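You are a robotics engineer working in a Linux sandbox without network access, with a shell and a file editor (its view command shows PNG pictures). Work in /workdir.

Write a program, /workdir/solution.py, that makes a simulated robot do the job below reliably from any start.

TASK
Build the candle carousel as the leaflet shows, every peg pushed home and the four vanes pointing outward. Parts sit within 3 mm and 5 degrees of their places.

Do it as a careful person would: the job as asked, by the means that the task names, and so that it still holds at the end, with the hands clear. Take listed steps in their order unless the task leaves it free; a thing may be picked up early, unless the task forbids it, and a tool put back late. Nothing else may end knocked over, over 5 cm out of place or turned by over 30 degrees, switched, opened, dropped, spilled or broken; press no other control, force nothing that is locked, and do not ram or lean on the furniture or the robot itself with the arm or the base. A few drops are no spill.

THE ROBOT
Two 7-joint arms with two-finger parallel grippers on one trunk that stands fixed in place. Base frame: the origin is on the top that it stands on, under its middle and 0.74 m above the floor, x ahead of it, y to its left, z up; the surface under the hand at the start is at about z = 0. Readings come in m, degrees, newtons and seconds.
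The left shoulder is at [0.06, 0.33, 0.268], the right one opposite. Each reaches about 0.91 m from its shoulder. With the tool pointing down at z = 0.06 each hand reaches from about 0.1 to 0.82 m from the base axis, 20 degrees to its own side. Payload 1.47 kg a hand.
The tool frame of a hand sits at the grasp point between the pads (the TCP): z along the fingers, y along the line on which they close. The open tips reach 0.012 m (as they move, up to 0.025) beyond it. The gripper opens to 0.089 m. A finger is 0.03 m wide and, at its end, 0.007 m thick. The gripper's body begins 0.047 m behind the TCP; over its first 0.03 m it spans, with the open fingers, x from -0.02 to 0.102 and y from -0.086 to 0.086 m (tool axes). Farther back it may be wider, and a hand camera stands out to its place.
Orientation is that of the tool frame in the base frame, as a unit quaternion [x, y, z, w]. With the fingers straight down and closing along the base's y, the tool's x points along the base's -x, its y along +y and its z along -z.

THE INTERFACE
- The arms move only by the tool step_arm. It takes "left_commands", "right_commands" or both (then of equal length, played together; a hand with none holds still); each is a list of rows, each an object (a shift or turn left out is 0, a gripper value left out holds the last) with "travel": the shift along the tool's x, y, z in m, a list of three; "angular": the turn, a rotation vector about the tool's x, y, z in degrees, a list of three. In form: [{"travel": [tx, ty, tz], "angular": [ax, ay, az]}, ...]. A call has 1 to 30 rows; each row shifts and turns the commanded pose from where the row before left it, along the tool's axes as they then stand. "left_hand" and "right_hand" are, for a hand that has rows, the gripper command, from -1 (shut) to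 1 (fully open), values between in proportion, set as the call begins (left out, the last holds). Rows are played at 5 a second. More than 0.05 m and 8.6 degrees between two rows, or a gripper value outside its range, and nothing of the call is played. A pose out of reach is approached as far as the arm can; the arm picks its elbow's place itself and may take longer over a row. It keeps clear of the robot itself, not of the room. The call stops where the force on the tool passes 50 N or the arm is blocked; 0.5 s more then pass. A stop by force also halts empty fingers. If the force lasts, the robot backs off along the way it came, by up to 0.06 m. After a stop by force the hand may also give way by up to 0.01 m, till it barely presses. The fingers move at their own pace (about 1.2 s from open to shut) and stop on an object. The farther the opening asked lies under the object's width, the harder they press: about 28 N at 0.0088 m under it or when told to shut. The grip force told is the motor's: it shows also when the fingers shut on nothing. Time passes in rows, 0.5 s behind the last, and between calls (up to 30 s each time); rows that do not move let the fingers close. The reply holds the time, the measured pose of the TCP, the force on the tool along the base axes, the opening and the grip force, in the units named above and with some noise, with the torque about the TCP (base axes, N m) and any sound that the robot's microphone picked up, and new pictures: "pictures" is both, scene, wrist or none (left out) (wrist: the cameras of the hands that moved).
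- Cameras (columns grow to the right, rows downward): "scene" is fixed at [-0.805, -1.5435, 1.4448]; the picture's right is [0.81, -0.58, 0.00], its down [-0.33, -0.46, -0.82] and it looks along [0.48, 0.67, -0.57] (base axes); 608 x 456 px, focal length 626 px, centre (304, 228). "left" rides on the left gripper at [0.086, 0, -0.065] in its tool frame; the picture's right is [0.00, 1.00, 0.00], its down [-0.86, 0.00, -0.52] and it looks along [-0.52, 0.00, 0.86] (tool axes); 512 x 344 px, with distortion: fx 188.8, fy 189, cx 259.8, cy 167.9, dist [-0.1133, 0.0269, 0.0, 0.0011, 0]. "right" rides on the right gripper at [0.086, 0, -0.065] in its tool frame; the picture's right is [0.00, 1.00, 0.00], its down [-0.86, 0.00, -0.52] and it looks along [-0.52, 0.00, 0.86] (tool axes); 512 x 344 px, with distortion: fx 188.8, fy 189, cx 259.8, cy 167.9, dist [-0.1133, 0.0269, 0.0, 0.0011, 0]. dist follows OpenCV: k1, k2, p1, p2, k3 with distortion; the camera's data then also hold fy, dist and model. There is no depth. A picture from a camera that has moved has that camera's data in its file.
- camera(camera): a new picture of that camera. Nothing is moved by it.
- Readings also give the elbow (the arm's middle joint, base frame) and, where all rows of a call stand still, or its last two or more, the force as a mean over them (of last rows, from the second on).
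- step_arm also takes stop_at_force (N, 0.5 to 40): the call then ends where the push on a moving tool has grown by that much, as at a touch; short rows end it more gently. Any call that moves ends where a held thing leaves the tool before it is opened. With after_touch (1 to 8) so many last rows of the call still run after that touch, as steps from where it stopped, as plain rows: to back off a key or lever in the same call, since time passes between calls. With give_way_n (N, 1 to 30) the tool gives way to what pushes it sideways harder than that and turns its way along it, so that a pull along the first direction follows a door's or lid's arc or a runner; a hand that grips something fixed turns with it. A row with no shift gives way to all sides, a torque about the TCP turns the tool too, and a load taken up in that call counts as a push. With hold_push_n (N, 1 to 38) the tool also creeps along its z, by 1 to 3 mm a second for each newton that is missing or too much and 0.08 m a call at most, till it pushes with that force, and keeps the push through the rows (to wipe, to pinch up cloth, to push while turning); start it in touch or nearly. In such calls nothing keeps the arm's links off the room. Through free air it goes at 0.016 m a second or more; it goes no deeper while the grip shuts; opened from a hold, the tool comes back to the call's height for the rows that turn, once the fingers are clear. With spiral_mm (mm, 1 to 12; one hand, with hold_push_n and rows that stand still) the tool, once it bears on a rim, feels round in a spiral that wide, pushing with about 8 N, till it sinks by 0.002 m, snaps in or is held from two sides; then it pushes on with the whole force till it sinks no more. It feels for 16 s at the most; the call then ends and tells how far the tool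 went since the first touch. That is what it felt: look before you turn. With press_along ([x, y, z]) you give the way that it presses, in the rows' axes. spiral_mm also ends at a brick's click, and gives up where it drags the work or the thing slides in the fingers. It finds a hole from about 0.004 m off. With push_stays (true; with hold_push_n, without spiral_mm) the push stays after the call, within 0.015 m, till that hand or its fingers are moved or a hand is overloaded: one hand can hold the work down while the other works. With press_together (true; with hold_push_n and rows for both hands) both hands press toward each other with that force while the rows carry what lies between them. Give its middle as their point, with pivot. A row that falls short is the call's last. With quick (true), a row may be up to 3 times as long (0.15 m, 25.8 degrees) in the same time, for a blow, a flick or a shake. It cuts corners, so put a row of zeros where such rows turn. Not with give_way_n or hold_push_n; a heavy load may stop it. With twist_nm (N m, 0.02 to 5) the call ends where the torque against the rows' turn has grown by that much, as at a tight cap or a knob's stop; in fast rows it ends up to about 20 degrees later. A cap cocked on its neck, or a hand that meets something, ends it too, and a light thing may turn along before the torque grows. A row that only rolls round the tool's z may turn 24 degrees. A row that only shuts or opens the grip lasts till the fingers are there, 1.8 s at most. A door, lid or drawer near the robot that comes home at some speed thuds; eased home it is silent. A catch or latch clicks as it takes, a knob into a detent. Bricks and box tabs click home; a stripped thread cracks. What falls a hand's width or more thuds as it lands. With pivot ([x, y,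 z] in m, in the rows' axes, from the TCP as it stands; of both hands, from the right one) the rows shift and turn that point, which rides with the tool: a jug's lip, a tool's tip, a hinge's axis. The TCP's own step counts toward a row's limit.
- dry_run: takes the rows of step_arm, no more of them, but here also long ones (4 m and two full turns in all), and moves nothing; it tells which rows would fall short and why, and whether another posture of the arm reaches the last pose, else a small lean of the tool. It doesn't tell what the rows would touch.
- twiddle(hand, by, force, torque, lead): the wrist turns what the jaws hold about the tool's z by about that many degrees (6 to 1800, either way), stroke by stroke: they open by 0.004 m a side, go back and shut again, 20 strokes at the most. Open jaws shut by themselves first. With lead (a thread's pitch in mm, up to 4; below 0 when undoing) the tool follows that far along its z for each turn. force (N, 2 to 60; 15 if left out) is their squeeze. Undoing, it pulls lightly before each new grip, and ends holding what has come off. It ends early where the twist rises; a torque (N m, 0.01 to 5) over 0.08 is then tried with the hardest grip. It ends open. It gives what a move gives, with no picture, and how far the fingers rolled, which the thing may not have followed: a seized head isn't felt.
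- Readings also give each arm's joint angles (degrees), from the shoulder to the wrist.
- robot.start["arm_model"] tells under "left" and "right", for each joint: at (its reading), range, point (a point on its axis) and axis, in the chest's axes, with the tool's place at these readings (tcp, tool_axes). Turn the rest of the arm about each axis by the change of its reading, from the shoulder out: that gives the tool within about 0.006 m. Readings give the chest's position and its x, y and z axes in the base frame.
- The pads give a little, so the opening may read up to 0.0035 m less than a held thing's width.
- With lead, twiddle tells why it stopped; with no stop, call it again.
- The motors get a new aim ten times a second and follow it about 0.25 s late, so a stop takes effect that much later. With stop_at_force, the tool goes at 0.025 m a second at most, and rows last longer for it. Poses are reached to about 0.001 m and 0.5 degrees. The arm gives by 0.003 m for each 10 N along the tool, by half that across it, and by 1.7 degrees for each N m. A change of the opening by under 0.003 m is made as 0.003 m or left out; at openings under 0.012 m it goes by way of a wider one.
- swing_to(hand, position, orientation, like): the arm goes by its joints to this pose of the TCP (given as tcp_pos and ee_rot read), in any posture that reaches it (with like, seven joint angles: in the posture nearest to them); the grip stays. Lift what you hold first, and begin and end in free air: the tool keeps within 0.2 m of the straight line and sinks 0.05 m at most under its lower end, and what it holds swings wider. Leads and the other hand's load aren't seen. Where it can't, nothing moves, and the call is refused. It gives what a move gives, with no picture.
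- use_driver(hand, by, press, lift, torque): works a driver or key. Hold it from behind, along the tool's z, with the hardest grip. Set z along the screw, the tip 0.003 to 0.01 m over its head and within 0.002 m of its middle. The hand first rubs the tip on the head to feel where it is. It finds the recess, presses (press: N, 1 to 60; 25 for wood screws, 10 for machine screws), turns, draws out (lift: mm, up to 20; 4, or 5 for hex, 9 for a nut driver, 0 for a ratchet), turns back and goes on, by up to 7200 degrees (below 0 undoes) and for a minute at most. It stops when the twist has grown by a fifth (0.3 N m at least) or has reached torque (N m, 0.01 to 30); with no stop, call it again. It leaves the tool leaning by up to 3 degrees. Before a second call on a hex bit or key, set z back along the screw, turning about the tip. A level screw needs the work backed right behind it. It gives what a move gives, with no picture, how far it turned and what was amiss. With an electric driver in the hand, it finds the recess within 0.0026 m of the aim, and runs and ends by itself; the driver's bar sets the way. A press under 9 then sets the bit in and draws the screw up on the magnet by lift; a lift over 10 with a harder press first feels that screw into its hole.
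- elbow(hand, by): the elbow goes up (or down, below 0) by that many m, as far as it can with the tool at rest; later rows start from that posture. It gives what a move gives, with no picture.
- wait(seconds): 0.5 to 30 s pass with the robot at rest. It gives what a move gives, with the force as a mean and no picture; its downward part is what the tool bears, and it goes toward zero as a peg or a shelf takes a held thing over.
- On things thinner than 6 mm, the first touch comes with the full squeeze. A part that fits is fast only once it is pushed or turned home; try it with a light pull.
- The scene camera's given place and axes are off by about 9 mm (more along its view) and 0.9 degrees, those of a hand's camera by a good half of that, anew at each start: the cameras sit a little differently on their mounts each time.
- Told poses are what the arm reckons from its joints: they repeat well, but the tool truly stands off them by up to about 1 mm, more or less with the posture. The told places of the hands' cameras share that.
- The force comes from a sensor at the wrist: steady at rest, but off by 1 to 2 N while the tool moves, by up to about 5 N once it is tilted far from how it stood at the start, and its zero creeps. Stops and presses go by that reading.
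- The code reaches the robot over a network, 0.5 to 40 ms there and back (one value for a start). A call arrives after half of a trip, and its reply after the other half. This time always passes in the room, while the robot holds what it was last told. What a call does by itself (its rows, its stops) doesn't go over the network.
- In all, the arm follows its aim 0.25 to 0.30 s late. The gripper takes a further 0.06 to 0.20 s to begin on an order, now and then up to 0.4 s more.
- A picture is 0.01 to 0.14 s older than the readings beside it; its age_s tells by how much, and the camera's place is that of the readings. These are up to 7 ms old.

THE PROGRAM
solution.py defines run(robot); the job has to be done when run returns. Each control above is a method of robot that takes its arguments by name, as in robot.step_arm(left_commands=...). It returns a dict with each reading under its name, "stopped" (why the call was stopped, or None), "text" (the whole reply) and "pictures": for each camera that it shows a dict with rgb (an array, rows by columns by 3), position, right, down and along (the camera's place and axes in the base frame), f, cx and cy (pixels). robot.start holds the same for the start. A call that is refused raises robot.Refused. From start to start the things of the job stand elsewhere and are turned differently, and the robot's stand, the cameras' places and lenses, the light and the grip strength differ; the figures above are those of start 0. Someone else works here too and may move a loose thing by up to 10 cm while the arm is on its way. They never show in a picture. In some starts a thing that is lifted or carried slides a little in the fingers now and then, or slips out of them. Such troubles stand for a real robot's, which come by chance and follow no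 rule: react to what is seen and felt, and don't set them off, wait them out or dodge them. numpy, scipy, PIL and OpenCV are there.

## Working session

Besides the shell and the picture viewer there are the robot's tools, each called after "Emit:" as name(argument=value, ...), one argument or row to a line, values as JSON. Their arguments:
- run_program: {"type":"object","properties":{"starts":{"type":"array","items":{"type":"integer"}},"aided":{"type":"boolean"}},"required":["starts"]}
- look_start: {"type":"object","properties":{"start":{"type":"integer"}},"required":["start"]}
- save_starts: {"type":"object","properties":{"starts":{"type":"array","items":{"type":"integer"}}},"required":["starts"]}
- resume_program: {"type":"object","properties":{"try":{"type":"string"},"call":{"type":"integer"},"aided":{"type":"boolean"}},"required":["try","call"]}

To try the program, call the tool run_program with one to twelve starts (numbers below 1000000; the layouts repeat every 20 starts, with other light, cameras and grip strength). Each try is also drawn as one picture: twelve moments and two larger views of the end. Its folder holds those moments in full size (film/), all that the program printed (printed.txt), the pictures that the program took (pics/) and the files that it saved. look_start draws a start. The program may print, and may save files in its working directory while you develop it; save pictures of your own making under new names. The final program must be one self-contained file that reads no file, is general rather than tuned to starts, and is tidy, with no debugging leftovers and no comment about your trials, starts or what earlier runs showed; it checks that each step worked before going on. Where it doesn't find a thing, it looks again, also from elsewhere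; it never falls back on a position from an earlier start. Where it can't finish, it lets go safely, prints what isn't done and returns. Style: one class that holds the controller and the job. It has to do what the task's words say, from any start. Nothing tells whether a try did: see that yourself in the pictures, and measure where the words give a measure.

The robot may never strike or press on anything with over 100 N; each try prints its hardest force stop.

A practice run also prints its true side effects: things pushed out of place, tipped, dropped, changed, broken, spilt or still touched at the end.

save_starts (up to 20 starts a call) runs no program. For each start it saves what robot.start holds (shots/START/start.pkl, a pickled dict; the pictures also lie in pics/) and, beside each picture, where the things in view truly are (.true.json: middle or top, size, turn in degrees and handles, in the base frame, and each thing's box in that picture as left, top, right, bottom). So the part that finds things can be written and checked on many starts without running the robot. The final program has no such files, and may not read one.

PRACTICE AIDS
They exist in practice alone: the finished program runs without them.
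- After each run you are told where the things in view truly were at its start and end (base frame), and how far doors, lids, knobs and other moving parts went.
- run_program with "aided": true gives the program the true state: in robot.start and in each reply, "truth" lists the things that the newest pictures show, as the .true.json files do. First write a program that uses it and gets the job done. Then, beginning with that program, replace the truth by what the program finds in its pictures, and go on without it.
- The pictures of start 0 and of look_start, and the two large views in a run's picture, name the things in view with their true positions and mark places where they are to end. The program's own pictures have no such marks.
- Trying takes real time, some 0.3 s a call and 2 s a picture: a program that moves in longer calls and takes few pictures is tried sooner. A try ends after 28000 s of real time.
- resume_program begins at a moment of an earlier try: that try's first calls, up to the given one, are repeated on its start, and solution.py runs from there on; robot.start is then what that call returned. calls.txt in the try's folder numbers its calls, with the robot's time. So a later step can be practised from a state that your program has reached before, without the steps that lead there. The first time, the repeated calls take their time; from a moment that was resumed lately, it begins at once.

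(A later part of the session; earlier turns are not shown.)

```bash
cd /workdir && cat src/g_job.py
```

```text
# ------------------------------------------------------------------ the job

Setback = RuntimeError
MOST_SETBACKS = 25
# Camera places (x, y to the hand's own side) and yaws from which the whole board is seen.
SURVEY = [(230, 170, 0), (300, 0, 90), (330, 200, 180), (330, 230, 270)]
SECOND_SURVEY = [(200, 60, 45), (300, 150, 135), (380, 100, 215), (230, 260, 290)]


class CarouselBuilder:
    """Controls the two arms and builds the carousel."""

    def __init__(self, robot):
        self.robot = robot
        self.hands = [Record(name=name, side=side, shoulder=np.array([60, 330 * side, 268]), mount=MOUNT,
                             offset=np.eye(4), load=None, grasp=None, calibrated=False)
                      for name, side in (("left", 1), ("right", -1))]
        self.things = []
        self.surveys = self.setbacks = 0
        self.random = np.random.default_rng(0)
        self.note(robot.start)

    # -------------------------------------------------------------- moving

    def note(self, reply):
        for hand in self.hands:
            if hand.name + "_tcp_pos" in reply:
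                hand.told = shift(*1000 * np.array(reply[hand.name + "_tcp_pos"]))
                hand.told[:3, :3] = Rotation.from_quat(reply[hand.name + "_ee_rot"]).as_matrix()
                hand.pose = hand.told @ hand.offset
                hand.force = np.array(reply[hand.name + "_ft_force"], float)
                hand.opening = 1000 * reply[hand.name + "_gripper_width"]
                hand.roll = reply[hand.name + "_joint angles"][6]

    def other(self, hand):
        return self.hands[hand is self.hands[0]]

    @staticmethod
    def rows(hand, poses):
        told = [hand.told] + [pose @ inverse(hand.offset) for pose in poses]
        twists = [to_twist(inverse(a) @ b) for a, b in zip(told, told[1:])]
        return [{"travel": (twist[:3] / 1000).tolist(), "angular": twist[3:].tolist()} for twist in twists]

    def play(self, hand, poses, rest=1, **options):
        """Takes the tool through poses and lets it rest for some rows."""
        rows = self.rows(hand, poses) + [{"travel": [0, 0, 0]}] * rest
        for first in range(0, len(rows), 30):
            reply = self.robot.step_arm(**{hand.name + "_commands": rows[first:first + 30]}, **options)
            self.note(reply)
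            if reply["stopped"]:
                raise Setback(f"the {hand.name} hand was stopped: {reply['stopped']}")
        if hand.load and hand.opening < hand.grasp.width / 2 - 1:
            raise Setback(f"the {hand.load.kind.name} has left the fingers")
        return reply

    def follow(self, hand, poses, **options):
        self.play(hand, poses, **options)
        if (apart(hand.pose, poses[-1]) > (8, 4)).any():
            raise Setback(f"the {hand.name} hand fell short of its aim")

    def glide(self, hand, goal, pitch=20, **options):
        self.follow(hand, line(hand.pose, goal, pitch, 6), **options)

    def settle(self, hand, goal):
        """Brings the tool to a pose as exactly as the arm can."""
        for _ in range(4):
            if (apart(hand.pose, goal) < (0.25, 0.15)).all():
                break
            self.glide(hand, goal, 10, rest=2)

    def grip(self, hand, opening):
        self.play(hand, [], **{hand.name + "_hand": float(np.clip(2 * opening / WIDE_OPEN - 1, -1, 1))})

    def other_hand_things(self, hand):
        """The other hand and its load, as things that stand in the room."""
        other = self.other(hand)
        solids = hand_solids(other.opening, BODY) + ([(other.load.model, other.load.pose)] if other.load else [])
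        return [Record(model=shape, pose=other.pose @ pose, held=False) for shape, pose in solids]

    def obstacles(self, hand=None, but=None):
        """What a hand has to keep clear of; without a hand, what stands on the table."""
        things = self.things + (self.other_hand_things(hand) if hand else [])
        return [(STAND, np.eye(4))] + [(BEYOND, board.pose) for board in self.all("board")] + \
               [(thing.model, thing.pose) for thing in things if thing is not but]

    def route(self, hand, goal, obstacles, opening, load=None):
        """Legs up, across and down to a goal, at the lowest height that clears everything; or None."""
        points = np.vstack(hand_points(round(opening)) + ((carry(load.pose, load.model.points[::4]),) if load else ()))
        for height in np.arange(max(hand.pose[2, 3], goal[2, 3], 0 if load else 250), 480, 25):
            start, end = (shift(z=height - pose[2, 3]) @ pose for pose in (hand.pose, goal))
            if room(obstacles, [start] + sweep(hand, start, end, 20, 10), points) > 18:
                return (start, end, goal) if room(obstacles, line(end, goal, 15, 10), points) > 0.8 else None
        return None

    def reaches(self, hand, corners, *more):
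        """Whether the arm can follow a route and go on through more poses."""
        if corners is None:
            return False
        poses = [corners[0], *sweep(hand, *corners[:2], 200, 35), corners[2], *more]
        return "every row is in reach" in self.robot.dry_run(**{hand.name + "_commands": self.rows(hand, poses)})["text"]

    def travel(self, hand, goal):
        corners = self.route(hand, goal, self.obstacles(hand), hand.opening, hand.load)
        if corners is None:
            raise Setback(f"the {hand.name} hand has no free way")
        start, end, goal = corners
        if apart(hand.pose, start)[0] > 3:
            self.glide(hand, start, 30)
        self.follow(hand, sweep(hand, hand.pose, end, 36 if hand.load else 46, 8))
        if apart(hand.pose, goal)[0] > 1:
            self.glide(hand, goal, 30)

    def park(self, hand):
        goal = shift(230, 440 * hand.side, 390) @ turn("z", 130 * hand.side) @ DOWN
        if apart(hand.pose, goal)[0] > 20:
            self.travel(hand, goal)

    # -------------------------------------------------------------- looking

    def look(self, hand):
        """A picture from a hand's camera.  Its told place also tells the tool's pose better than the joints do."""
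        picture = self.play(hand, [], pictures="wrist")["pictures"][hand.name]
        camera = shift(*1000 * np.array(picture["position"]))
        camera[:3, :3] = np.array([picture["right"], picture["down"], picture["along"]]).T
        hand.pose = rigid(camera) @ inverse(MOUNT)
        hand.offset = inverse(hand.told) @ hand.pose
        rgb = np.asarray(picture["rgb"])
        return Record(image=np.float32(rgb) / 255, looks=read_colours(rgb), tool=hand.pose, slack=np.eye(4), camera=hand,
                      lens=(picture["f"], picture["fy"], picture["cx"], picture["cy"], *picture["dist"]), opening=hand.opening)

    def look_open(self, hand):
        """A picture with the fingers out of the way, where there is room for that."""
        if crowding(self.obstacles(hand), [hand.pose], WIDE_OPEN, 6) is not None:
            self.grip(hand, WIDE_OPEN)
        return self.look(hand)

    def all(self, name):
        return [thing for thing in self.things if thing.kind.name == name]

    def survey(self):
        """Looks over the whole board with the free hands and brings every thing's pose up to date."""
        views = []
        for hand in self.hands:
            if not hand.load:
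                self.park(self.other(hand))
                for x, y, yaw in (SURVEY, SECOND_SURVEY)[self.surveys % 2]:
                    camera = shift(x, y * hand.side, 355) @ turn("z", yaw * hand.side) @ turn("y", 15) @ DOWN
                    self.travel(hand, camera @ shift(*-MOUNT[:3, 3]))
                    views.append(self.look_open(hand) if hand.opening < 80 else self.look(hand))
        self.surveys += 1
        self.find_board_and_base(views)
        self.find_parts(views)

    def find_board_and_base(self, views):
        """Finds the two large things and calibrates the cameras on them."""
        parts = [thing for thing in self.things if thing.kind.name in ORDER]
        mounts = [free_mount(hand) for hand in self.hands if not hand.calibrated]
        kind = KINDS["board"]
        for pose in [board.pose for board in self.all("board")] + guesses(views, [], kind, (320, 0), 130)[:3]:
            board = make_thing(kind, pose)
            for slot in mounts:
                slot.holder.mount = MOUNT
            fit(views, [board] + parts, [free(board, kind.spread)] + mounts, (14, 10, 7, 5, 3, 2) if mounts else (7, 4, 2))
            if board.score > 0.5:
                break
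        else:
            raise Setback("the board is not in sight")
        former, kind = self.all("base"), KINDS["base"]
        base = former and try_pose(views, [board] + parts, kind, former[0].pose)
        if not convincing(base):
            base = search(views, [board], kind, board.pose[:3, 3], np.array([200, 350]))
        if not convincing(base):
            raise Setback("the base is not in sight")
        if former:
            base.pose = min((base.pose @ half for half in turns("z", 0, 180)), key=lambda pose: apart(pose, former[0].pose)[1])
        for part in parts:
            if part.home:
                part.pose = base.pose @ inverse(former[0].pose) @ part.pose
        self.things = [board, base] + parts
        fit(views, self.things, [free(board, board.kind.spread), free(base, kind.spread, riders=self.mounted())]
            + mounts + [free_view(view) for view in views], (3, 2, 1.5))
        base.surveyed = base.pose
        for hand in self.hands:
            hand.calibrated = True

    def find_parts(self, views):
        """Keeps the parts that are where they were, and looks for the rest: in their seats and racks, then everywhere."""
        for thing in self.things[2:]:
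            others = [other for other in self.things if other is not thing]
            some = best_views(views, others, thing, 4)
            again = try_pose(some, others, thing.kind, thing.pose, (4, 2.5, 1.5), NEAR)
            if convincing(again):
                thing.pose = again.pose
            elif again.shown > 25 or not thing.home:
                self.things = others
        board = self.things[0]
        for kind in (KINDS[name] for name in ("candle", "vane", "spindle", "pillar")):
            for pose in [board.pose @ rack for rack in kind.racks] + [seat.pose for seat in self.free_seats(kind)]:
                if self.missing(kind):
                    some = best_views(views, self.things, make_thing(kind, pose), 4)
                    self.admit(try_pose(some, self.things, kind, pose, (3, 2, 1.5), (1, 1, 1, 2, 2, 3)))
        for kind in (KINDS[name] for name in ("hub", "yoke", "spindle", "vane", "pillar", "candle")):
            while self.missing(kind) and self.admit(search(
                    views, self.things, kind, board.pose[:3, 3] - (80, 0, 0), np.array([240, 420]))):
                pass
        for thing in self.things[2:]:
            thing.home = self.is_seated(thing)

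    def missing(self, kind):
        held = [hand for hand in self.hands if hand.load and hand.load.kind is kind]
        return len(self.all(kind.name)) + len(held) < kind.count

    def admit(self, thing):
        """Adds a find to the things if the pictures bear it out and nothing else is in its place."""
        if not convincing(thing):
            return False
        middle = carry(thing.pose, thing.model.middle)
        if any(np.linalg.norm(carry(twin.pose, twin.model.middle) - middle) < 6 for twin in self.all(thing.kind.name)):
            return False
        self.things.append(thing)
        return True

    def sight_load(self, hand, view):
        """Measures how a part sits in the fingers."""
        load = hand.load
        site, tries = carry(load.pose, hand.site), []
        for slide, swing in ((0, 0), (0, -12), (0, 12), (8, 0), (-8, 0), (0, -28), (0, 28), (16, 0)):
            trial = make_thing(load.kind, shift(*site + slide * Z) @ turn("y", swing) @ shift(*-site) @ load.pose, True)
            fit([view], self.things + [trial], [free(trial, (3, 0.7, 3, 1.5, 8, 1.5), site)], (10, 6, 4, 2.5, 1.5))
            weigh([view], self.things, trial)
            tries.append(trial)
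            if trial.score > 0.65 and trial.colour > 0.7:
                break
        if not convincing(likeliest(tries)):
            raise Setback(f"the {load.kind.name} is not seen in the fingers")
        load.pose = likeliest(tries).pose

    def sight_carousel(self, view, extra=()):
        """Measures where the base and what is mounted on it stand for one picture."""
        base, scene = self.things[1], self.things + list(extra)
        fit([view], scene, [free(base, (4, 4, 1.5, 0.3, 0.3, 2), prior=base.surveyed, riders=self.mounted())], (6, 4, 2.5, 1.5))
        if base.shown > 60 and base.score < 0.4:
            raise Setback("the base is not where it was")
        for thing in self.mounted():
            if thing.kind.name in ("spindle", "hub"):
                self.sight_seated(view, scene, thing)

    def sight_seated(self, view, scene, thing):
        seat = self.nearest_seat(thing.kind, thing.pose)
        fit([view], scene, [free(thing, thing.kind.play, seat.foot, seat.pose)], (8, 5, 3, 2, 1.5))

    # -------------------------------------------------------------- seats

    def mounted(self):
        return [thing for thing in self.things if thing.home]

    def seats(self, kind):
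        """A kind's seats: on the base, or on the mounted hub for vanes."""
        parents = [hub for hub in self.all("hub") if hub.home] if kind.name == "vane" else self.all("base")
        return [Record(pose=parent.pose @ seat, foot=carry(parent.pose, seat[:3, 3])) for parent in parents for seat in kind.seats]

    def free_seats(self, kind):
        taken = [self.nearest_seat(kind, thing.pose) for thing in self.all(kind.name) if thing.home]
        return [seat for seat in self.seats(kind) if all(np.linalg.norm(seat.foot - other.foot) > 1 for other in taken)]

    def nearest_seat(self, kind, pose):
        options = [Record(pose=seat.pose @ symmetry, foot=seat.foot) for seat in self.seats(kind) for symmetry in kind.symmetries]
        return min(options, key=lambda seat: np.linalg.norm((seat.pose - pose) * (30, 30, 30, 1)), default=None)

    def is_seated(self, thing):
        seat = self.nearest_seat(thing.kind, thing.pose)
        if seat is None:
            return False
        error = to_twist(shift(*-seat.foot) @ thing.pose @ inverse(seat.pose) @ shift(*seat.foot))
        return np.hypot(*error[:2]) < 3 and abs(error[2]) < 2.5 and lean(inverse(seat.pose) @ thing.pose) < 8

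    def undone(self):
        """The steps that are still open, in the leaflet's order."""
        return [name for name in ORDER if sum(thing.home for thing in self.all(name)) < KINDS[name].count]

    # -------------------------------------------------------------- planning

    def whim(self):
        """A little chance in the costs after setbacks, so that a new try differs from the last."""
        return self.random.random() * min(self.setbacks, 6)

    def plan_seating(self, hand, load, grasp, but=None):
        """The best tool pose for setting a held part into a free seat, or None."""
        kind, obstacles, options = load.kind, self.obstacles(but=but), []
        if not grasp.final:
            return None
        for seat in self.free_seats(kind):
            outward = (seat.foot - self.things[1].pose[:3, 3]) * (1, 1, 0) * (kind.name != "vane")
            poses = seat.pose @ kind.symmetries @ inverse(load.pose)
            costs = strain(hand, poses) - 3 * poses[:, :3, 0] @ outward / max(np.linalg.norm(outward), 20)
            options += [Record(pose=pose, cost=cost + self.whim()) for pose, cost in zip(poses, costs) if pose[2, 2] < -0.15]

        def has_room(option):
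            hover = shift(z=kind.entry + kind.hover) @ option.pose
            way = withdrawal(option.pose) + line(option.pose, hover, 15, 10) + [hover @ shift(y=kind.aside)]
            return crowding(obstacles, way, grasp.width + 8, -1.5)

        def in_reach(option):
            hover = shift(z=kind.entry + kind.hover) @ option.pose
            corners = self.route(hand, hover @ shift(y=kind.aside), obstacles, grasp.width, load)
            return 0 if self.reaches(hand, corners, hover, option.pose, backed(option.pose)) else None

        return cheapest(options, has_room, in_reach, patience=250)

    def plan_taking_over(self, load, grasp):
        """The best final grasp for the other hand on a held part, with its pose in the giver's frame; or None."""
        giver = hand_solids(grasp.width + 8, BODY)
        options = [Record(grasp=other, pose=pose, cost=other.cost + (lean(other.pose @ DOWN) / 20) ** 2
                          + (max(lean(pose) - 90, 0) / 30) ** 2 + self.whim())
                   for other, poses in grasp_options(load, [other for other in load.kind.grasps if other.final])
                   for pose in poses if lean(pose) > 60]
        return cheapest(options, lambda option: grasp_cost(giver, load.model, load.pose, option), patience=40)

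    def plan_pick(self, kind):
        """The best hand, loose part and grasp for the next step."""
        options, onward = [], {}
        for thing in self.all(kind.name):
            floor = carry(thing.pose, thing.model.points)[:, 2].min()
            for grasp, poses in () if thing.home else grasp_options(thing, kind.grasps, floor):
                poses = poses[poses[:, 2, 2] < -0.35]
                later = (lean(grasp.pose @ DOWN) / 20) ** 2 if grasp.final else 20
                for hand in self.hands if len(poses) else ():
                    options += [Record(hand=hand, thing=thing, grasp=grasp, pose=pose, later=later,
                                       cost=grasp.cost + later + cost + self.whim())
                                for pose, cost in zip(poses, strain(hand, poses))]

        def has_room(option):
            return grasp_cost(self.obstacles(but=option.thing), kind.model, option.thing.pose, option)

        def leads_on(option):
            key = option.hand.name, id(option.grasp)
            if key not in onward:
                load = make_thing(kind, inverse(option.grasp.pose), True)
                seating = self.plan_seating(option.hand, load, option.grasp, option.thing)
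                taking = seating is None and self.plan_taking_over(load, option.grasp)
                onward[key] = seating.cost + 3 if seating else taking.cost + 20 if taking else None
            return onward[key] and max(onward[key] - option.later, 0)

        def in_reach(option):
            corners = self.route(option.hand, backed(option.pose), self.obstacles(), option.opening)
            return 0 if self.reaches(option.hand, corners, option.pose, shift(z=BACK) @ option.pose) else None

        return cheapest(options, has_room, leads_on, in_reach, patience=6000)

    def plan_meeting(self, giver, taking):
        """The giver's pose at which both arms can hand a part over."""
        taker, options = self.other(giver), []
        across = unit(taking.pose[:3, 2] - Z) * giver.side
        frame = np.eye(4)
        frame[:3, 1] = across
        frame[:3, 2] = -unit(np.cross(across, np.cross(taking.pose[:3, 2] + Z + 0.01 * X, across)))
        frame[:3, 0] = np.cross(frame[:3, 1], frame[:3, 2])
        for x, height, yaw, spin in itertools.product((330, 400), (330, 390), (-25, 0, 25), range(-180, 180, 20)):
            pose = shift(x, 0, height) @ turn("z", yaw) @ turn("y", spin) @ inverse(frame)
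            cost = strain(giver, pose[None])[0] + strain(taker, (pose @ taking.pose)[None])[0]
            options.append(Record(pose=pose, cost=cost + self.whim()))
        obstacles = self.obstacles()

        def has_room(option):
            poses = withdrawal(option.pose) + withdrawal(option.pose @ taking.pose)
            load = carry(giver.load.pose, giver.load.model.points[::4])
            return crowding(obstacles, poses, WIDE_OPEN, 20) if room(obstacles, [option.pose], load) > 20 else None

        def in_reach(option):
            meet = option.pose @ taking.pose
            corners = self.route(giver, option.pose, obstacles, giver.opening, giver.load)
            return 0 if self.reaches(giver, corners, backed(option.pose)) and \
                self.reaches(taker, self.route(taker, backed(meet), obstacles, taking.opening), meet) else None

        return cheapest(options, has_room, in_reach, patience=500)

    # -------------------------------------------------------------- handling

    def take(self, hand, thing, plan, others):
        """Looks at a part from close by, closes the hand on it and checks the grip."""
        hold = inverse(thing.pose) @ plan.pose
        self.grip(hand, plan.opening)
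        self.travel(hand, backed(plan.pose))
        for _ in range(3):
            view = self.look_open(hand)
            seen = try_pose([view], others, thing.kind, thing.pose, (8, 5, 3, 2, 1.5), NEAR)
            if not convincing(seen):
                raise Setback(f"the {thing.kind.name} is not where it was")
            thing.pose, before = seen.pose, plan.pose
            plan.pose = thing.pose @ hold
            if (apart(before, plan.pose) < (5, 4)).all():
                break
            self.glide(hand, backed(plan.pose))
        self.grip(hand, plan.opening)
        self.glide(hand, backed(plan.pose, 20), stop_at_force=8)
        self.settle(hand, backed(plan.pose, 20))
        self.glide(hand, plan.pose, 3, stop_at_force=6)
        self.settle(hand, plan.pose)
        self.grip(hand, 0)
        if not -4 < hand.opening - plan.grasp.width < 2.5:
            found = hand.opening
            self.grip(hand, plan.opening)
            self.glide(hand, backed(hand.pose))
            raise Setback(f"the fingers closed to {found:.1f} mm on the {thing.kind.name}")
        hand.load, hand.grasp = make_thing(thing.kind, inverse(hold), True), plan.grasp
        hand.site = carry(inverse(hand.load.pose), carry(inverse(plan.grasp.pose), plan.grasp.site))

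    def let_go(self, hand):
        """Opens the fingers a little and draws the hand back; gives the part as it was left."""
        thing = make_thing(hand.load.kind, hand.pose @ hand.load.pose)
        hand.load = None
        self.grip(hand, max(hand.grasp.width + 9, 13))
        self.glide(hand, backed(hand.pose), 8)
        return thing

    def pick(self, kind):
        plan = self.plan_pick(kind)
        if plan is None:
            raise Setback(f"no {kind.name} is in sight that a hand can take")
        hand, others = plan.hand, [thing for thing in self.things if thing is not plan.thing]
        self.park(self.other(hand))
        self.take(hand, plan.thing, plan, others)
        self.things = others
        self.glide(hand, shift(z=20 + kind.entry * plan.thing.home) @ hand.pose, 4)
        self.glide(hand, shift(z=BACK - 20) @ hand.pose, 12)

    def hand_over(self, giver, taking):
        taker = self.other(giver)
        meeting = self.plan_meeting(giver, taking)
        if meeting is None:
            return self.set_down(giver)
        self.travel(giver, meeting.pose)
        self.sight_load(giver, self.look(giver))
        taking = self.plan_taking_over(giver.load, giver.grasp)
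        if taking is None:
            return self.set_down(giver)
        taking.pose = giver.pose @ taking.pose
        thing = make_thing(giver.load.kind, giver.pose @ giver.load.pose)
        self.take(taker, thing, taking, self.things + self.other_hand_things(taker)[:-1])
        self.let_go(giver)
        self.park(giver)

    def feed(self, hand, goal, entry, radius, to_bottom):
        """Lowers the tool onto a goal, giving way to side forces and pecking round in a ring where the part bears on a rim."""
        count, height = round(6 * radius / 0.9), entry + 2
        for peck in [np.zeros(3)] + [carry(turn("z", 360 * k / count), radius * X) for k in range(count)]:
            self.settle(hand, shift(*peck + height * Z) @ goal)
            zero, push = hand.force, np.zeros(3)
            while push[2] < (6 if height < min(entry - 3, 9) else 3) and height > (-4 if to_bottom else 0):
                give = np.clip(0.1 * push[:2], -0.5, 0.5) * (np.hypot(*push[:2]) > 1)
                self.play(hand, [shift(*give, -2) @ hand.pose], rest=2)
                push, height = hand.force - zero, hand.pose[2, 3] - goal[2, 3]
            if height < 2.5:
                self.play(hand, [shift(z=max(push[2] - 1, 0) / 3) @ hand.pose])
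                return push[2] > 2 or not to_bottom
            self.play(hand, [shift(z=2.5 + push[2] / 3) @ hand.pose])
            height += 2.5
        return False

    def seat(self, hand, plan):
        """Lines a held part up with its seat by sight, lowers it in by feel and checks that it is home."""
        load, kind = hand.load, hand.load.kind
        target, lift = plan.pose @ load.pose, shift(z=kind.entry + kind.hover)
        self.travel(hand, lift @ plan.pose @ shift(y=kind.aside))
        for radius in (0.9, 1.7, 2.6):
            for _ in range(3):
                view = self.look(hand)
                self.sight_load(hand, view)
                self.sight_carousel(view, [load])
                seat = self.nearest_seat(kind, target)
                target, goal = seat.pose, seat.pose @ inverse(load.pose)
                if (apart(hand.pose, lift @ goal @ shift(y=kind.aside)) < (3, 1.5)).all():
                    break
                self.glide(hand, lift @ goal @ shift(y=kind.aside), 10)
            stages = [(goal, kind.entry, radius, True)]
            if kind.name in ("yoke", "hub"):
                tip = carry(self.all("spindle")[0].pose, (0, 0, 180))
                threaded = shift(*(tip - seat.foot)[:2], kind.entry - 8) @ goal
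                stages = [(threaded, 8, radius, False), (goal, kind.entry - 10, radius, True)]
                self.glide(hand, shift(z=8 + kind.hover) @ threaded, 10)
            if all(self.feed(hand, *stage) for stage in stages):
                break
            self.glide(hand, shift(z=(lift @ goal - hand.pose)[2, 3]) @ hand.pose, 4)
            self.glide(hand, lift @ goal @ shift(y=kind.aside), 10)
        else:
            raise Setback(f"the {kind.name} does not go into its seat")
        thing = self.let_go(hand)
        self.things.append(thing)
        view = self.look_open(hand)
        self.sight_carousel(view)
        seat = self.nearest_seat(kind, target)
        fit([view], self.things, [free(thing, (1, 1, 5, 4, 4, 10), seat.foot, seat.pose)], (8, 5, 3, 2, 1.5))
        weigh([view], self.things[:-1], thing)
        thing.home = convincing(thing) and self.is_seated(thing)
        if not thing.home:
            raise Setback(f"the {kind.name} is not home")
        self.sight_seated(view, self.things, thing)

    def set_down(self, hand):
        """Puts a held part on a free spot of the felt."""
        load, board, obstacles, options = hand.load, self.things[0], self.obstacles(), []
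        points = np.vstack(hand_points(hand.grasp.width + 9) + (carry(load.pose, load.model.points[::4]),))
        upright = turn("z", 90) @ DOWN
        for x, y, yaw in itertools.product(range(-120, 121, 30), range(-300, 301, 30), range(0, 360, 45)):
            pose = board.pose @ shift(x, y) @ turn("z", yaw) @ upright
            pose = shift(z=FELT_LEVEL + 14 - carry(pose, points)[:, 2].min()) @ pose
            options.append(Record(pose=pose, cost=strain(hand, pose[None])[0] + (x / 60) ** 2 + (y / 200) ** 2))
        plan = cheapest(options, lambda option: 0 if room(obstacles, [option.pose], points) > 13.5 else None,
                        lambda option: 0 if self.reaches(hand, self.route(hand, option.pose, obstacles, hand.opening, load)) else None)
        if plan is None:
            raise Setback(f"there is no room to put the {load.kind.name} down")
        self.travel(hand, plan.pose)
        self.feed(hand, shift(z=-14) @ plan.pose, 8, 0, True)
        self.let_go(hand)
        raise Setback(f"the {load.kind.name} was put down to be taken anew")

    def deliver(self, hand):
        """Takes a held part one step nearer to its seat."""
        self.park(self.other(hand))
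        self.sight_load(hand, self.look(hand))
        wanted = self.undone()[:1] == [hand.load.kind.name]
        seating = wanted and self.plan_seating(hand, hand.load, hand.grasp)
        if seating:
            return self.seat(hand, seating)
        taking = wanted and self.plan_taking_over(hand.load, hand.grasp)
        return self.hand_over(hand, taking) if taking else self.set_down(hand)

    def recover(self):
        """After a setback: lifts the hands clear and finds out what they still hold."""
        for hand in self.hands:
            if hand.load and hand.opening < hand.grasp.width / 2 - 1:
                hand.load = None
            if hand.pose[2, 3] < 300:
                self.play(hand, line(hand.pose, shift(z=300 - hand.pose[2, 3]) @ hand.pose, 12, 6))

    def build(self):
        surveyed = False
        while self.setbacks < MOST_SETBACKS:
            try:
                if not surveyed:
                    self.recover()
                    self.survey()
                    if not self.undone():
                        break
                holder = next((hand for hand in self.hands if hand.load), None)
                if holder:
                    self.deliver(holder)
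                else:
                    self.pick(KINDS[self.undone()[0]])
                surveyed = bool(self.undone())
            except (Setback, self.robot.Refused) as why:
                print(f"Setback: {why}.")
                self.setbacks += 1
                surveyed = False
        for hand in self.hands:
            self.park(hand)
        print("Not done: " + ", ".join(self.undone()) + "." if self.undone() else "The carousel is built.")


def run(robot):
    CarouselBuilder(robot).build()
```

```bash
cd /workdir && cat src/d_see.py src/e_find.py
```

```text
# ------------------------------------------------------------------ pictures

# Tint, warmth and lightness from log RGB, and their mean and spread for each stuff.
SHADE = np.array([[1.0, -1.5, 0.5], [0.045, 1.045, -0.955], [1 / 3, 1 / 3, 1 / 3]])
COLOURS = {TABLE: ((0.00, -0.01, -0.33), (0.02, 0.03, 0.22)), FELT: ((-0.10, -0.17, -1.0), (0.025, 0.035, 0.22)),
           WOOD: ((0.03, 0.18, -0.68), (0.03, 0.06, 0.3)), BROWN: ((0.27, 0.10, -1.2), (0.05, 0.1, 0.25)),
           GREEN: ((-0.58, 0.17, -1.3), (0.15, 0.08, 0.35)), RED: ((0.78, -0.10, -1.1), (0.18, 0.07, 0.35)),
           BRASS: ((-0.03, 0.60, -1.3), (0.12, 0.22, 0.45)), WAX: ((-0.015, 0.05, -0.48), (0.02, 0.025, 0.25)),
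           HAND: ((0.0, -0.2, -1.9), (0.07, 0.1, 0.3))}


def likeness(shades, widen=1.0):
    """For each shade, how likely it is to belong to each stuff."""
    odds = np.zeros((HAND + 1, len(shades)), np.float32)
    for stuff, (mean, spread) in COLOURS.items():
        distance = (shades - np.float32(mean)) ** 2 @ np.float32(spread) ** -2 / widen ** 2
        odds[stuff] = (1 + distance / 12) ** -8 / np.prod(spread) / widen ** 3
    odds /= odds.sum(0) + 3.0
    odds[[UNKNOWN, HOLE, STEEL, HAND]] = 1
    return odds


def read_colours(rgb):
    """Likeness of every pixel, with the picture's colour cast taken from the felt and the table."""
    shades = np.float32(np.log(cv2.GaussianBlur(np.float32(rgb) / 255, (0, 0), 0.7) + 0.06) @ SHADE.T)
    some, tinge = shades[::6, ::6].reshape(-1, 3), np.zeros(3, np.float32)
    for widen in (3, 3, 2, 2, 1.5, 1.5, 1, 1):
        odds = likeness(some - tinge, widen)
        tinge = sum(odds[k] @ (some - np.float32(COLOURS[k][0])) for k in (FELT, TABLE)) / (odds[[FELT, TABLE]].sum() + 20)
    return np.uint8(255 * likeness(shades.reshape(-1, 3) - tinge)).reshape(-1, *rgb.shape[:2])


def colour_at(view, stuff, pixels):
    height, width = view.image.shape[:2]
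    column, row = (np.clip(pixels[..., k] + 0.5, 0, size - 1).astype(int) for k, size in enumerate((width, height)))
    return view.looks[stuff, row, column] / np.float32(255)


def project(view, points):
    """Pixels of points in the camera's frame; far outside the picture for those out of view."""
    fx, fy, cx, cy, k1, k2, p1, p2, k3 = view.lens
    depth = np.maximum(points[..., 2], 1e-3)
    a, b = np.clip(points[..., 0] / depth, -4, 4), np.clip(points[..., 1] / depth, -4, 4)
    r = a * a + b * b
    gain = 1 + r * (k1 + r * (k2 + r * k3))
    pixels = np.stack([fx * (a * gain + 2 * p1 * a * b + p2 * (r + 2 * a * a)) + cx,
                       fy * (b * gain + p1 * (r + 2 * b * b) + 2 * p2 * a * b) + cy], -1)
    pixels[points[..., 2] < 5] = -1e4
    return pixels


@functools.lru_cache
def pixel_rays(lens, size):
    fx, fy, cx, cy, *bend = lens
    grid = np.float32(np.mgrid[:size[0], :size[1]][::-1].reshape(2, -1).T)
    flat = cv2.undistortPoints(grid[:, None], np.array([[fx, 0, cx], [0, fy, cy], [0, 0, 1]]), np.array(bend))[:, 0]
    return unit(np.c_[flat, np.ones(len(flat))]).reshape(*size, 3)


def within(view, pixels, border=2):
    height, width = view.image.shape[:2]
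    return ((pixels > border) & (pixels < [width - 1 - border, height - 1 - border])).all(-1)


def sample(image, pixels, how=cv2.INTER_LINEAR):
    """Values of an image at an array of pixels."""
    flat = pixels.reshape(-1, 2).astype(np.float32)
    padded = np.resize(flat, (len(flat) // 1024 + 1, 1024, 2))
    values = cv2.remap(image, padded, None, how, borderMode=cv2.BORDER_REPLICATE)
    return values.reshape(-1, *image.shape[2:])[:len(flat)].reshape(*pixels.shape[:-1], *image.shape[2:])


def camera_pose(view):
    return view.tool @ view.slack @ view.camera.mount


def in_camera(view, thing):
    """Pose of a thing in a view's camera frame; a held thing's pose is kept in the tool's frame."""
    return inverse(view.camera.mount if thing.held else camera_pose(view)) @ thing.pose


def staged(view, things):
    return [(thing.model, in_camera(view, thing)) for thing in things] + \
           [(shape, inverse(view.camera.mount) @ pose) for shape, pose in hand_solids(view.opening)]


def visible_edges(view, things, owner, most=900):
    """Edge samples of things[owner] that a view shows, with the stuff on their two sides."""
    placed = staged(view, things)
    shape, pose = placed[owner]
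    local, tangents = outline(shape, inverse(pose)[:3, 3])
    points, tangents = carry(pose, local), tangents @ pose[:3, :3].T
    pixels = project(view, points)
    pitch = np.linalg.norm(project(view, points + SPACING * tangents) - pixels, axis=1)
    keep = np.flatnonzero(within(view, pixels, 4) & (pitch > 0.2))
    keep = keep[cast(placed, unit(points[keep])).depth > np.linalg.norm(points[keep], axis=1) - 0.5]
    points, tangents = points[keep], tangents[keep]
    reach = np.linalg.norm(points, axis=1)
    across = unit(np.cross(tangents, points)) * (points[:, 2:] ** 2 / reach[:, None] / view.lens[0])
    a, b, wide_a, wide_b = (cast(placed, unit(points + k * across)) for k in (-0.4, 0.4, -2.0, 2.0))
    step = np.abs(np.minimum(a.depth, 1e4) - np.minimum(b.depth, 1e4)) > 6
    crease = (a.normal * b.normal).sum(1) < 0.6
    good = ((a.owner == owner) | (b.owner == owner)) & ((a.stuff != b.stuff) | step | crease)
    for side in (wide_a, wide_b):
        good &= (side.stuff != HAND) | (side.depth > reach + 3)
    good &= (a.stuff == wide_a.stuff) & (b.stuff == wide_b.stuff)
    weight = np.minimum(pitch[keep] / 2, 1) * np.where(a.stuff != b.stuff, 1, np.where(step, 0.4, 0.2))
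    good = np.flatnonzero(good)
    stride = len(good) // most + 1
    good = good[::stride]
    return Record(points=local[keep[good]], tangents=tangents[good] @ pose[:3, :3],
                  across=across[good] @ pose[:3, :3], weight=np.minimum(weight[good] * stride, 1),
                  sides=np.c_[a.stuff, b.stuff][good], own=np.c_[a.owner, b.owner][good] == owner)


def edge_frames(view, pose, edges):
    """Pixels and picture normals of edge samples at a pose."""
    points = carry(pose, edges.points)
    pixels = project(view, points)
    along = unit(project(view, points + 0.1 * edges.tangents @ pose[:3, :3].T) - pixels)
    normals = np.c_[-along[:, 1], along[:, 0]]
    across = project(view, points + edges.across @ pose[:3, :3].T) - pixels
    return pixels, normals * np.sign((normals * across).sum(1))[:, None]


def find_edges(view, pixels, normals, edges, reach):
    """Offset along each normal to the best step between the expected colours, and its quality."""
    offsets = np.arange(-np.ceil(reach) - 2, np.ceil(reach) + 2.1, 0.5)
    line = pixels[:, None] + offsets[:, None] * normals[:, None]
    along = np.c_[-normals[:, 1], normals[:, 0]][:, None]
    profile = sum(sample(view.image, line + k * along, cv2.INTER_CUBIC) for k in (-0.8, 0, 0.8)) / 3
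    change = profile[:, 4:-2] - profile[:, 2:-4]
    grey = change.mean(2)
    strength = np.sqrt(grey ** 2 + 4 * ((change - grey[..., None]) ** 2).mean(2))
    before, here, after = strength[:, :-2], strength[:, 1:-1], strength[:, 2:]
    offsets = offsets[4:-4]
    contrast = here / (profile[:, 4:-4].mean(2) + 0.15)
    quality = ((here >= before) & (here > after)) * contrast ** 2 / (contrast ** 2 + 0.05 ** 2)
    first, second = (colour_at(view, edges.sides[:, k, None], line) for k in (0, 1))
    doubt = np.where(edges.own, 0.85, 0.4)
    match = (1 - doubt[:, :1] * (1 - first[:, :-8])) * (1 - doubt[:, 1:] * (1 - second[:, 8:]))
    swapped = np.maximum(first[:, 8:] - first[:, :-8], 0) + np.maximum(second[:, :-8] - second[:, 8:], 0)
    quality *= np.sqrt(match) * np.maximum(1 - swapped, 0.05)
    rank = quality * contrast ** 0.3 * np.exp(-(offsets / reach) ** 2)
    best = np.arange(len(pixels)), rank.argmax(1)
    bend = np.minimum(before[best] - 2 * here[best] + after[best], -1e-9)
    return offsets[best[1]] + 0.25 * np.clip((before[best] - after[best]) / bend, -1, 1), quality[best]


def make_thing(kind, pose, held=False):
    return Record(kind=kind, model=kind.model, pose=pose, held=held, home=False)


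def free(thing, spread, pivot=None, prior=None, riders=()):
    """Lets a fit move a thing, and its riders with it, by about spread along and about the outer axes."""
    prior = thing.pose if prior is None else prior
    pivot = carry(prior, thing.model.middle) if pivot is None else pivot
    return Record(holder=thing, key="pose", prior=prior, spread=spread, frame=inverse(prior) @ shift(*pivot), riders=riders)


def free_mount(camera):
    return Record(holder=camera, key="mount", prior=MOUNT, spread=MOUNT_SPREAD, frame=np.eye(4), riders=())


def free_view(view):
    return Record(holder=view, key="slack", prior=np.eye(4), spread=ARM_SPREAD, frame=np.eye(4), riders=())


def fit(views, things, slots, reaches=(4, 2.5, 1.5)):
    """Moves what the slots set free till the things' edges lie on those of the pictures.

    Each free thing gets a score: the share of its visible edges that was found.
    """
    column = {id(mover): k for k, slot in enumerate(slots) for mover in (slot.holder, *slot.riders)}
    stiffness = np.concatenate([np.asarray(slot.spread, float) ** -2 for slot in slots])
    owners = [k for k, thing in enumerate(things) if id(thing) in column]
    for reach in reaches:
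        pairs = [(view, things[k], visible_edges(view, things, k)) for view in views for k in owners]
        pairs = [pair for pair in pairs if len(pair[2].points) > 3]
        for _ in range(2):
            marks = []
            for view, thing, edges in pairs:
                pixels, normals = edge_frames(view, in_camera(view, thing), edges)
                offset, quality = find_edges(view, pixels, normals, edges, reach)
                marks.append((pixels + offset[:, None] * normals, normals, quality))
            for softness in (reach / 2, reach / 3):
                hessian = np.diag(stiffness)
                pull = -stiffness * np.concatenate([to_twist(
                    inverse(slot.prior @ slot.frame) @ getattr(slot.holder, slot.key) @ slot.frame) for slot in slots])
                tally = {id(things[k]): np.zeros(2) for k in owners}
                for (view, thing, edges), (targets, normals, quality) in zip(pairs, marks):
                    slot = slots[column[id(thing)]]
                    points = carry(in_camera(view, thing), edges.points)
                    pixels = project(view, points + 0.01 * np.eye(4, 3, -1)[:, None])
                    error = ((targets - pixels[0]) * normals).sum(1)
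                    slope = ((pixels[1:] - pixels[0]) * normals).sum(2).T / 0.01
                    frames = [(thing, in_camera(view, slot.holder) @ slot.frame, 1), (view.camera, np.eye(4), -1)]
                    frames += [] if thing.held else [(view, inverse(view.camera.mount), -1)]
                    frames = [frame for frame in frames if id(frame[0]) in column]
                    jacobian = np.hstack([sign * np.c_[slope @ frame[:3, :3], np.radians(
                        np.cross(points - frame[:3, 3], slope) @ frame[:3, :3])] for _, frame, sign in frames])
                    index = np.concatenate([6 * column[id(frame[0])] + np.arange(6) for frame in frames])
                    weight = edges.weight * quality / (1 + (error / softness) ** 2) ** 2
                    hessian[np.ix_(index, index)] += jacobian.T @ (jacobian * weight[:, None])
                    pull[index] += jacobian.T @ (weight * error)
                    tally[id(thing)] += edges.weight @ (quality / (1 + (error / 0.9) ** 4)), edges.weight.sum()
                for slot, twist in zip(slots, np.linalg.solve(hessian, pull).reshape(-1, 6)):
                    frame = getattr(slot.holder, slot.key) @ slot.frame
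                    for mover in (slot.holder, *slot.riders):
                        setattr(mover, slot.key, rigid(frame @ from_twist(twist) @ inverse(frame) @ getattr(mover, slot.key)))
    for k in owners:
        found, things[k].shown = tally[id(things[k])]
        things[k].score = found / max(things[k].shown, 10)


# ------------------------------------------------------------------ searching

NEAR = (4, 4, 1.5, 2, 2, 5)


def gather(views, known, stuffs, low, high, cell):
    """For a grid of places, how well the views agree that each stuff is there (from -1 to 1).

    A view has no say where a known thing hides the place or shows the same stuff behind it.
    """
    grid = np.stack(np.meshgrid(*[np.arange(a, b, cell, np.float32) for a, b in zip(low, high)], indexing="ij"), -1)
    places = grid.reshape(-1, 3)
    votes, voters = np.zeros((2, len(stuffs), len(places)), np.float32)
    for view in views:
        rays = pixel_rays(view.lens, view.image.shape[:2])[::2, ::2]
        hit = cast(staged(view, known), rays.reshape(-1, 3))
        depth = ndimage.minimum_filter(hit.depth.reshape(rays.shape[:2]), 3)
        alike = [ndimage.maximum_filter(hit.stuff.reshape(rays.shape[:2]) == stuff, 3) for stuff in stuffs]
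        pose = np.float32(inverse(camera_pose(view)))
        points = places @ pose[:3, :3].T + pose[:3, 3]
        pixels = project(view, points)
        seen = np.flatnonzero(within(view, pixels))
        column, row = (pixels[seen] / 2 + 0.5).astype(int).T
        distance = np.linalg.norm(points[seen], axis=1)
        say = (distance < depth[row, column] + 4) * np.minimum(250 / distance, 1.5)
        for k, stuff in enumerate(stuffs):
            vote = 2 * colour_at(view, stuff, pixels[seen]) - 1
            weight = say * ~(alike[k][row, column] & (vote > -0.6))
            votes[k, seen] += weight * vote
            voters[k, seen] += weight
    return (votes / (voters + 0.7)).reshape(-1, *grid.shape[:3])


def probes(kind, rest):
    """Points on a resting part and just outside it, with their stuffs and signed weights."""
    shape = kind.model
    eyes = carry(inverse(rest), [carry(turn("z", 60 * k), (shape.radius + 150, 0, 400)) for k in range(6)])
    points, normals, stuffs = skin(shape, eyes, int(40 + shape.radius))
    outer = points + 5 * normals
    clear = clearance(shape, np.eye(4), outer) > 4
    return (carry(rest, np.vstack([points - normals, outer[clear]])), np.r_[stuffs, stuffs[clear]],
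            np.float32([1 / len(points)] * len(points) + [-0.5 / clear.sum()] * clear.sum()))


def guesses(views, known, kind, centre, span):
    """Rough poses of a kind of part near a place: the best for each attitude and for each spot."""
    cell, margin = kind.cell, kind.model.radius + 3 * kind.cell
    stuffs = sorted(set(kind.model.stuff) - {STEEL})
    low = np.r_[np.asarray(centre[:2]) - span - margin, 0]
    high = np.r_[np.asarray(centre[:2]) + span + margin, kind.ceiling]
    evidence = np.pad(gather(views, known, stuffs, low, high, cell), ((0, 0), (0, 0), (0, 0), (0, 1)))
    promise = ndimage.uniform_filter(evidence[stuffs.index(kind.stuff)].max(2).clip(0) ** 2, int(0.4 * margin / cell))
    border = int(margin / cell)
    seeds = 2 * np.argwhere(promise[border:-border:2, border:-border:2] > 0.04) + border
    seeds = seeds[np.argsort(-promise[tuple(seeds.T)])[:600]]
    if not len(seeds):
        return []
    strides = np.array(evidence.strides) // evidence.itemsize
    yaws, levels = np.arange(0, 360, kind.yaw_step), np.array(kind.levels)
    scores = np.zeros((len(kind.rests), len(yaws), len(seeds), len(levels)))
    for rest, table in zip(kind.rests, scores):
        points, stuff, weight = probes(kind, rest)
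        layer = np.searchsorted(stuffs, stuff).clip(0, len(stuffs) - 1) * strides[0]
        up = np.rint((points[:, 2] + levels[:, None]) / cell).astype(int).clip(0, evidence.shape[3] - 1)
        for k, yaw in enumerate(yaws):
            across = np.rint(carry(turn("z", yaw), points)[:, :2] / cell).astype(int) @ strides[1:3]
            table[k] = evidence.ravel()[(seeds @ strides[1:3])[:, None, None] + (layer + across + up)] @ weight
    poses, least = [], max(0.6 * scores.max(), 0.05)
    while scores.max() > least and len(poses) < 12:
        rest, yaw, seed, level = np.unravel_index(scores.argmax(), scores.shape)
        poses.append(shift(*(low[:2] + cell * seeds[seed]), levels[level]) @ turn("z", yaws[yaw]) @ kind.rests[rest])
        spot = np.linalg.norm(seeds - seeds[seed], axis=1) * cell < 0.5 * margin
        scores[rest][:, spot] = 0
        scores[:, :, spot] *= 0.93
    return poses


def weigh(views, known, thing):
    """Gives a fitted thing its merit: the edges and pixels that it explains, less those it contradicts."""
    gain = right = total = 0
    for view in views:
        pixels = project(view, carry(in_camera(view, thing), thing.model.points))
        pixels = pixels[within(view, pixels)].astype(int)
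        if len(pixels):
            (left, top), (last, bottom) = pixels.min(0), pixels.max(0)
            step = 1 + int(np.sqrt((last - left) * (bottom - top)) / 110)
            window = np.s_[top:bottom + 2:step, left:last + 2:step]
            rays = pixel_rays(view.lens, view.image.shape[:2])[window].reshape(-1, 3)
            own = cast([(thing.model, in_camera(view, thing))], rays)
            covered = np.flatnonzero(own.owner == 0)
            behind = cast(staged(view, known), rays[covered])
            shows = own.depth[covered] < behind.depth
            stuff = own.stuff[covered][shows]
            match = view.looks[(slice(None), *window)].reshape(HAND + 1, -1)[stuff, covered[shows]] / 255
            gain += ((2 * match - 1) * (behind.stuff[shows] != stuff)).sum() * step ** 2
            right, total = right + match.sum(), total + len(match)
    thing.colour = right / max(total, 20)
    thing.merit = (2 * thing.score - 1) * thing.shown + gain / 4


def best_views(views, known, thing, count):
    """The views that show most of a thing."""
    shown = [visible_edges(view, [thing] + known, 0).weight.sum() for view in views]
    return [views[k] for k in np.argsort(shown)[::-1][:count] if shown[k] > 5]


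def try_pose(views, known, kind, pose, reaches=(6, 4, 2.5, 1.5), spread=None):
    thing = make_thing(kind, pose)
    fit(views, known + [thing], [free(thing, kind.spread if spread is None else spread)], reaches)
    weigh(views, known, thing)
    return thing


def convincing(thing):
    return bool(thing) and thing.score > 0.42 and thing.colour > 0.55 and thing.shown > 12


def likeliest(things):
    return max(things, key=lambda thing: thing.merit, default=None)


def among_twins(views, known, thing):
    """The best of a fitted thing and the poses in which it would look much the same."""
    return likeliest([try_pose(views, known, thing.kind, thing.pose @ twin, (4, 2.5, 1.5))
                      for twin in [np.eye(4)] + thing.kind.twins])


def search(views, known, kind, centre, span):
    """The best match for one more part of a kind near a place, or None."""
    tried = []
    for pose in guesses(views, known, kind, centre, span):
        tried.append(try_pose(best_views(views, known, make_thing(kind, pose), 3), known, kind, pose))
    best = likeliest(tried)
    return best and among_twins(best_views(views, known, best, 4), known, best)
```

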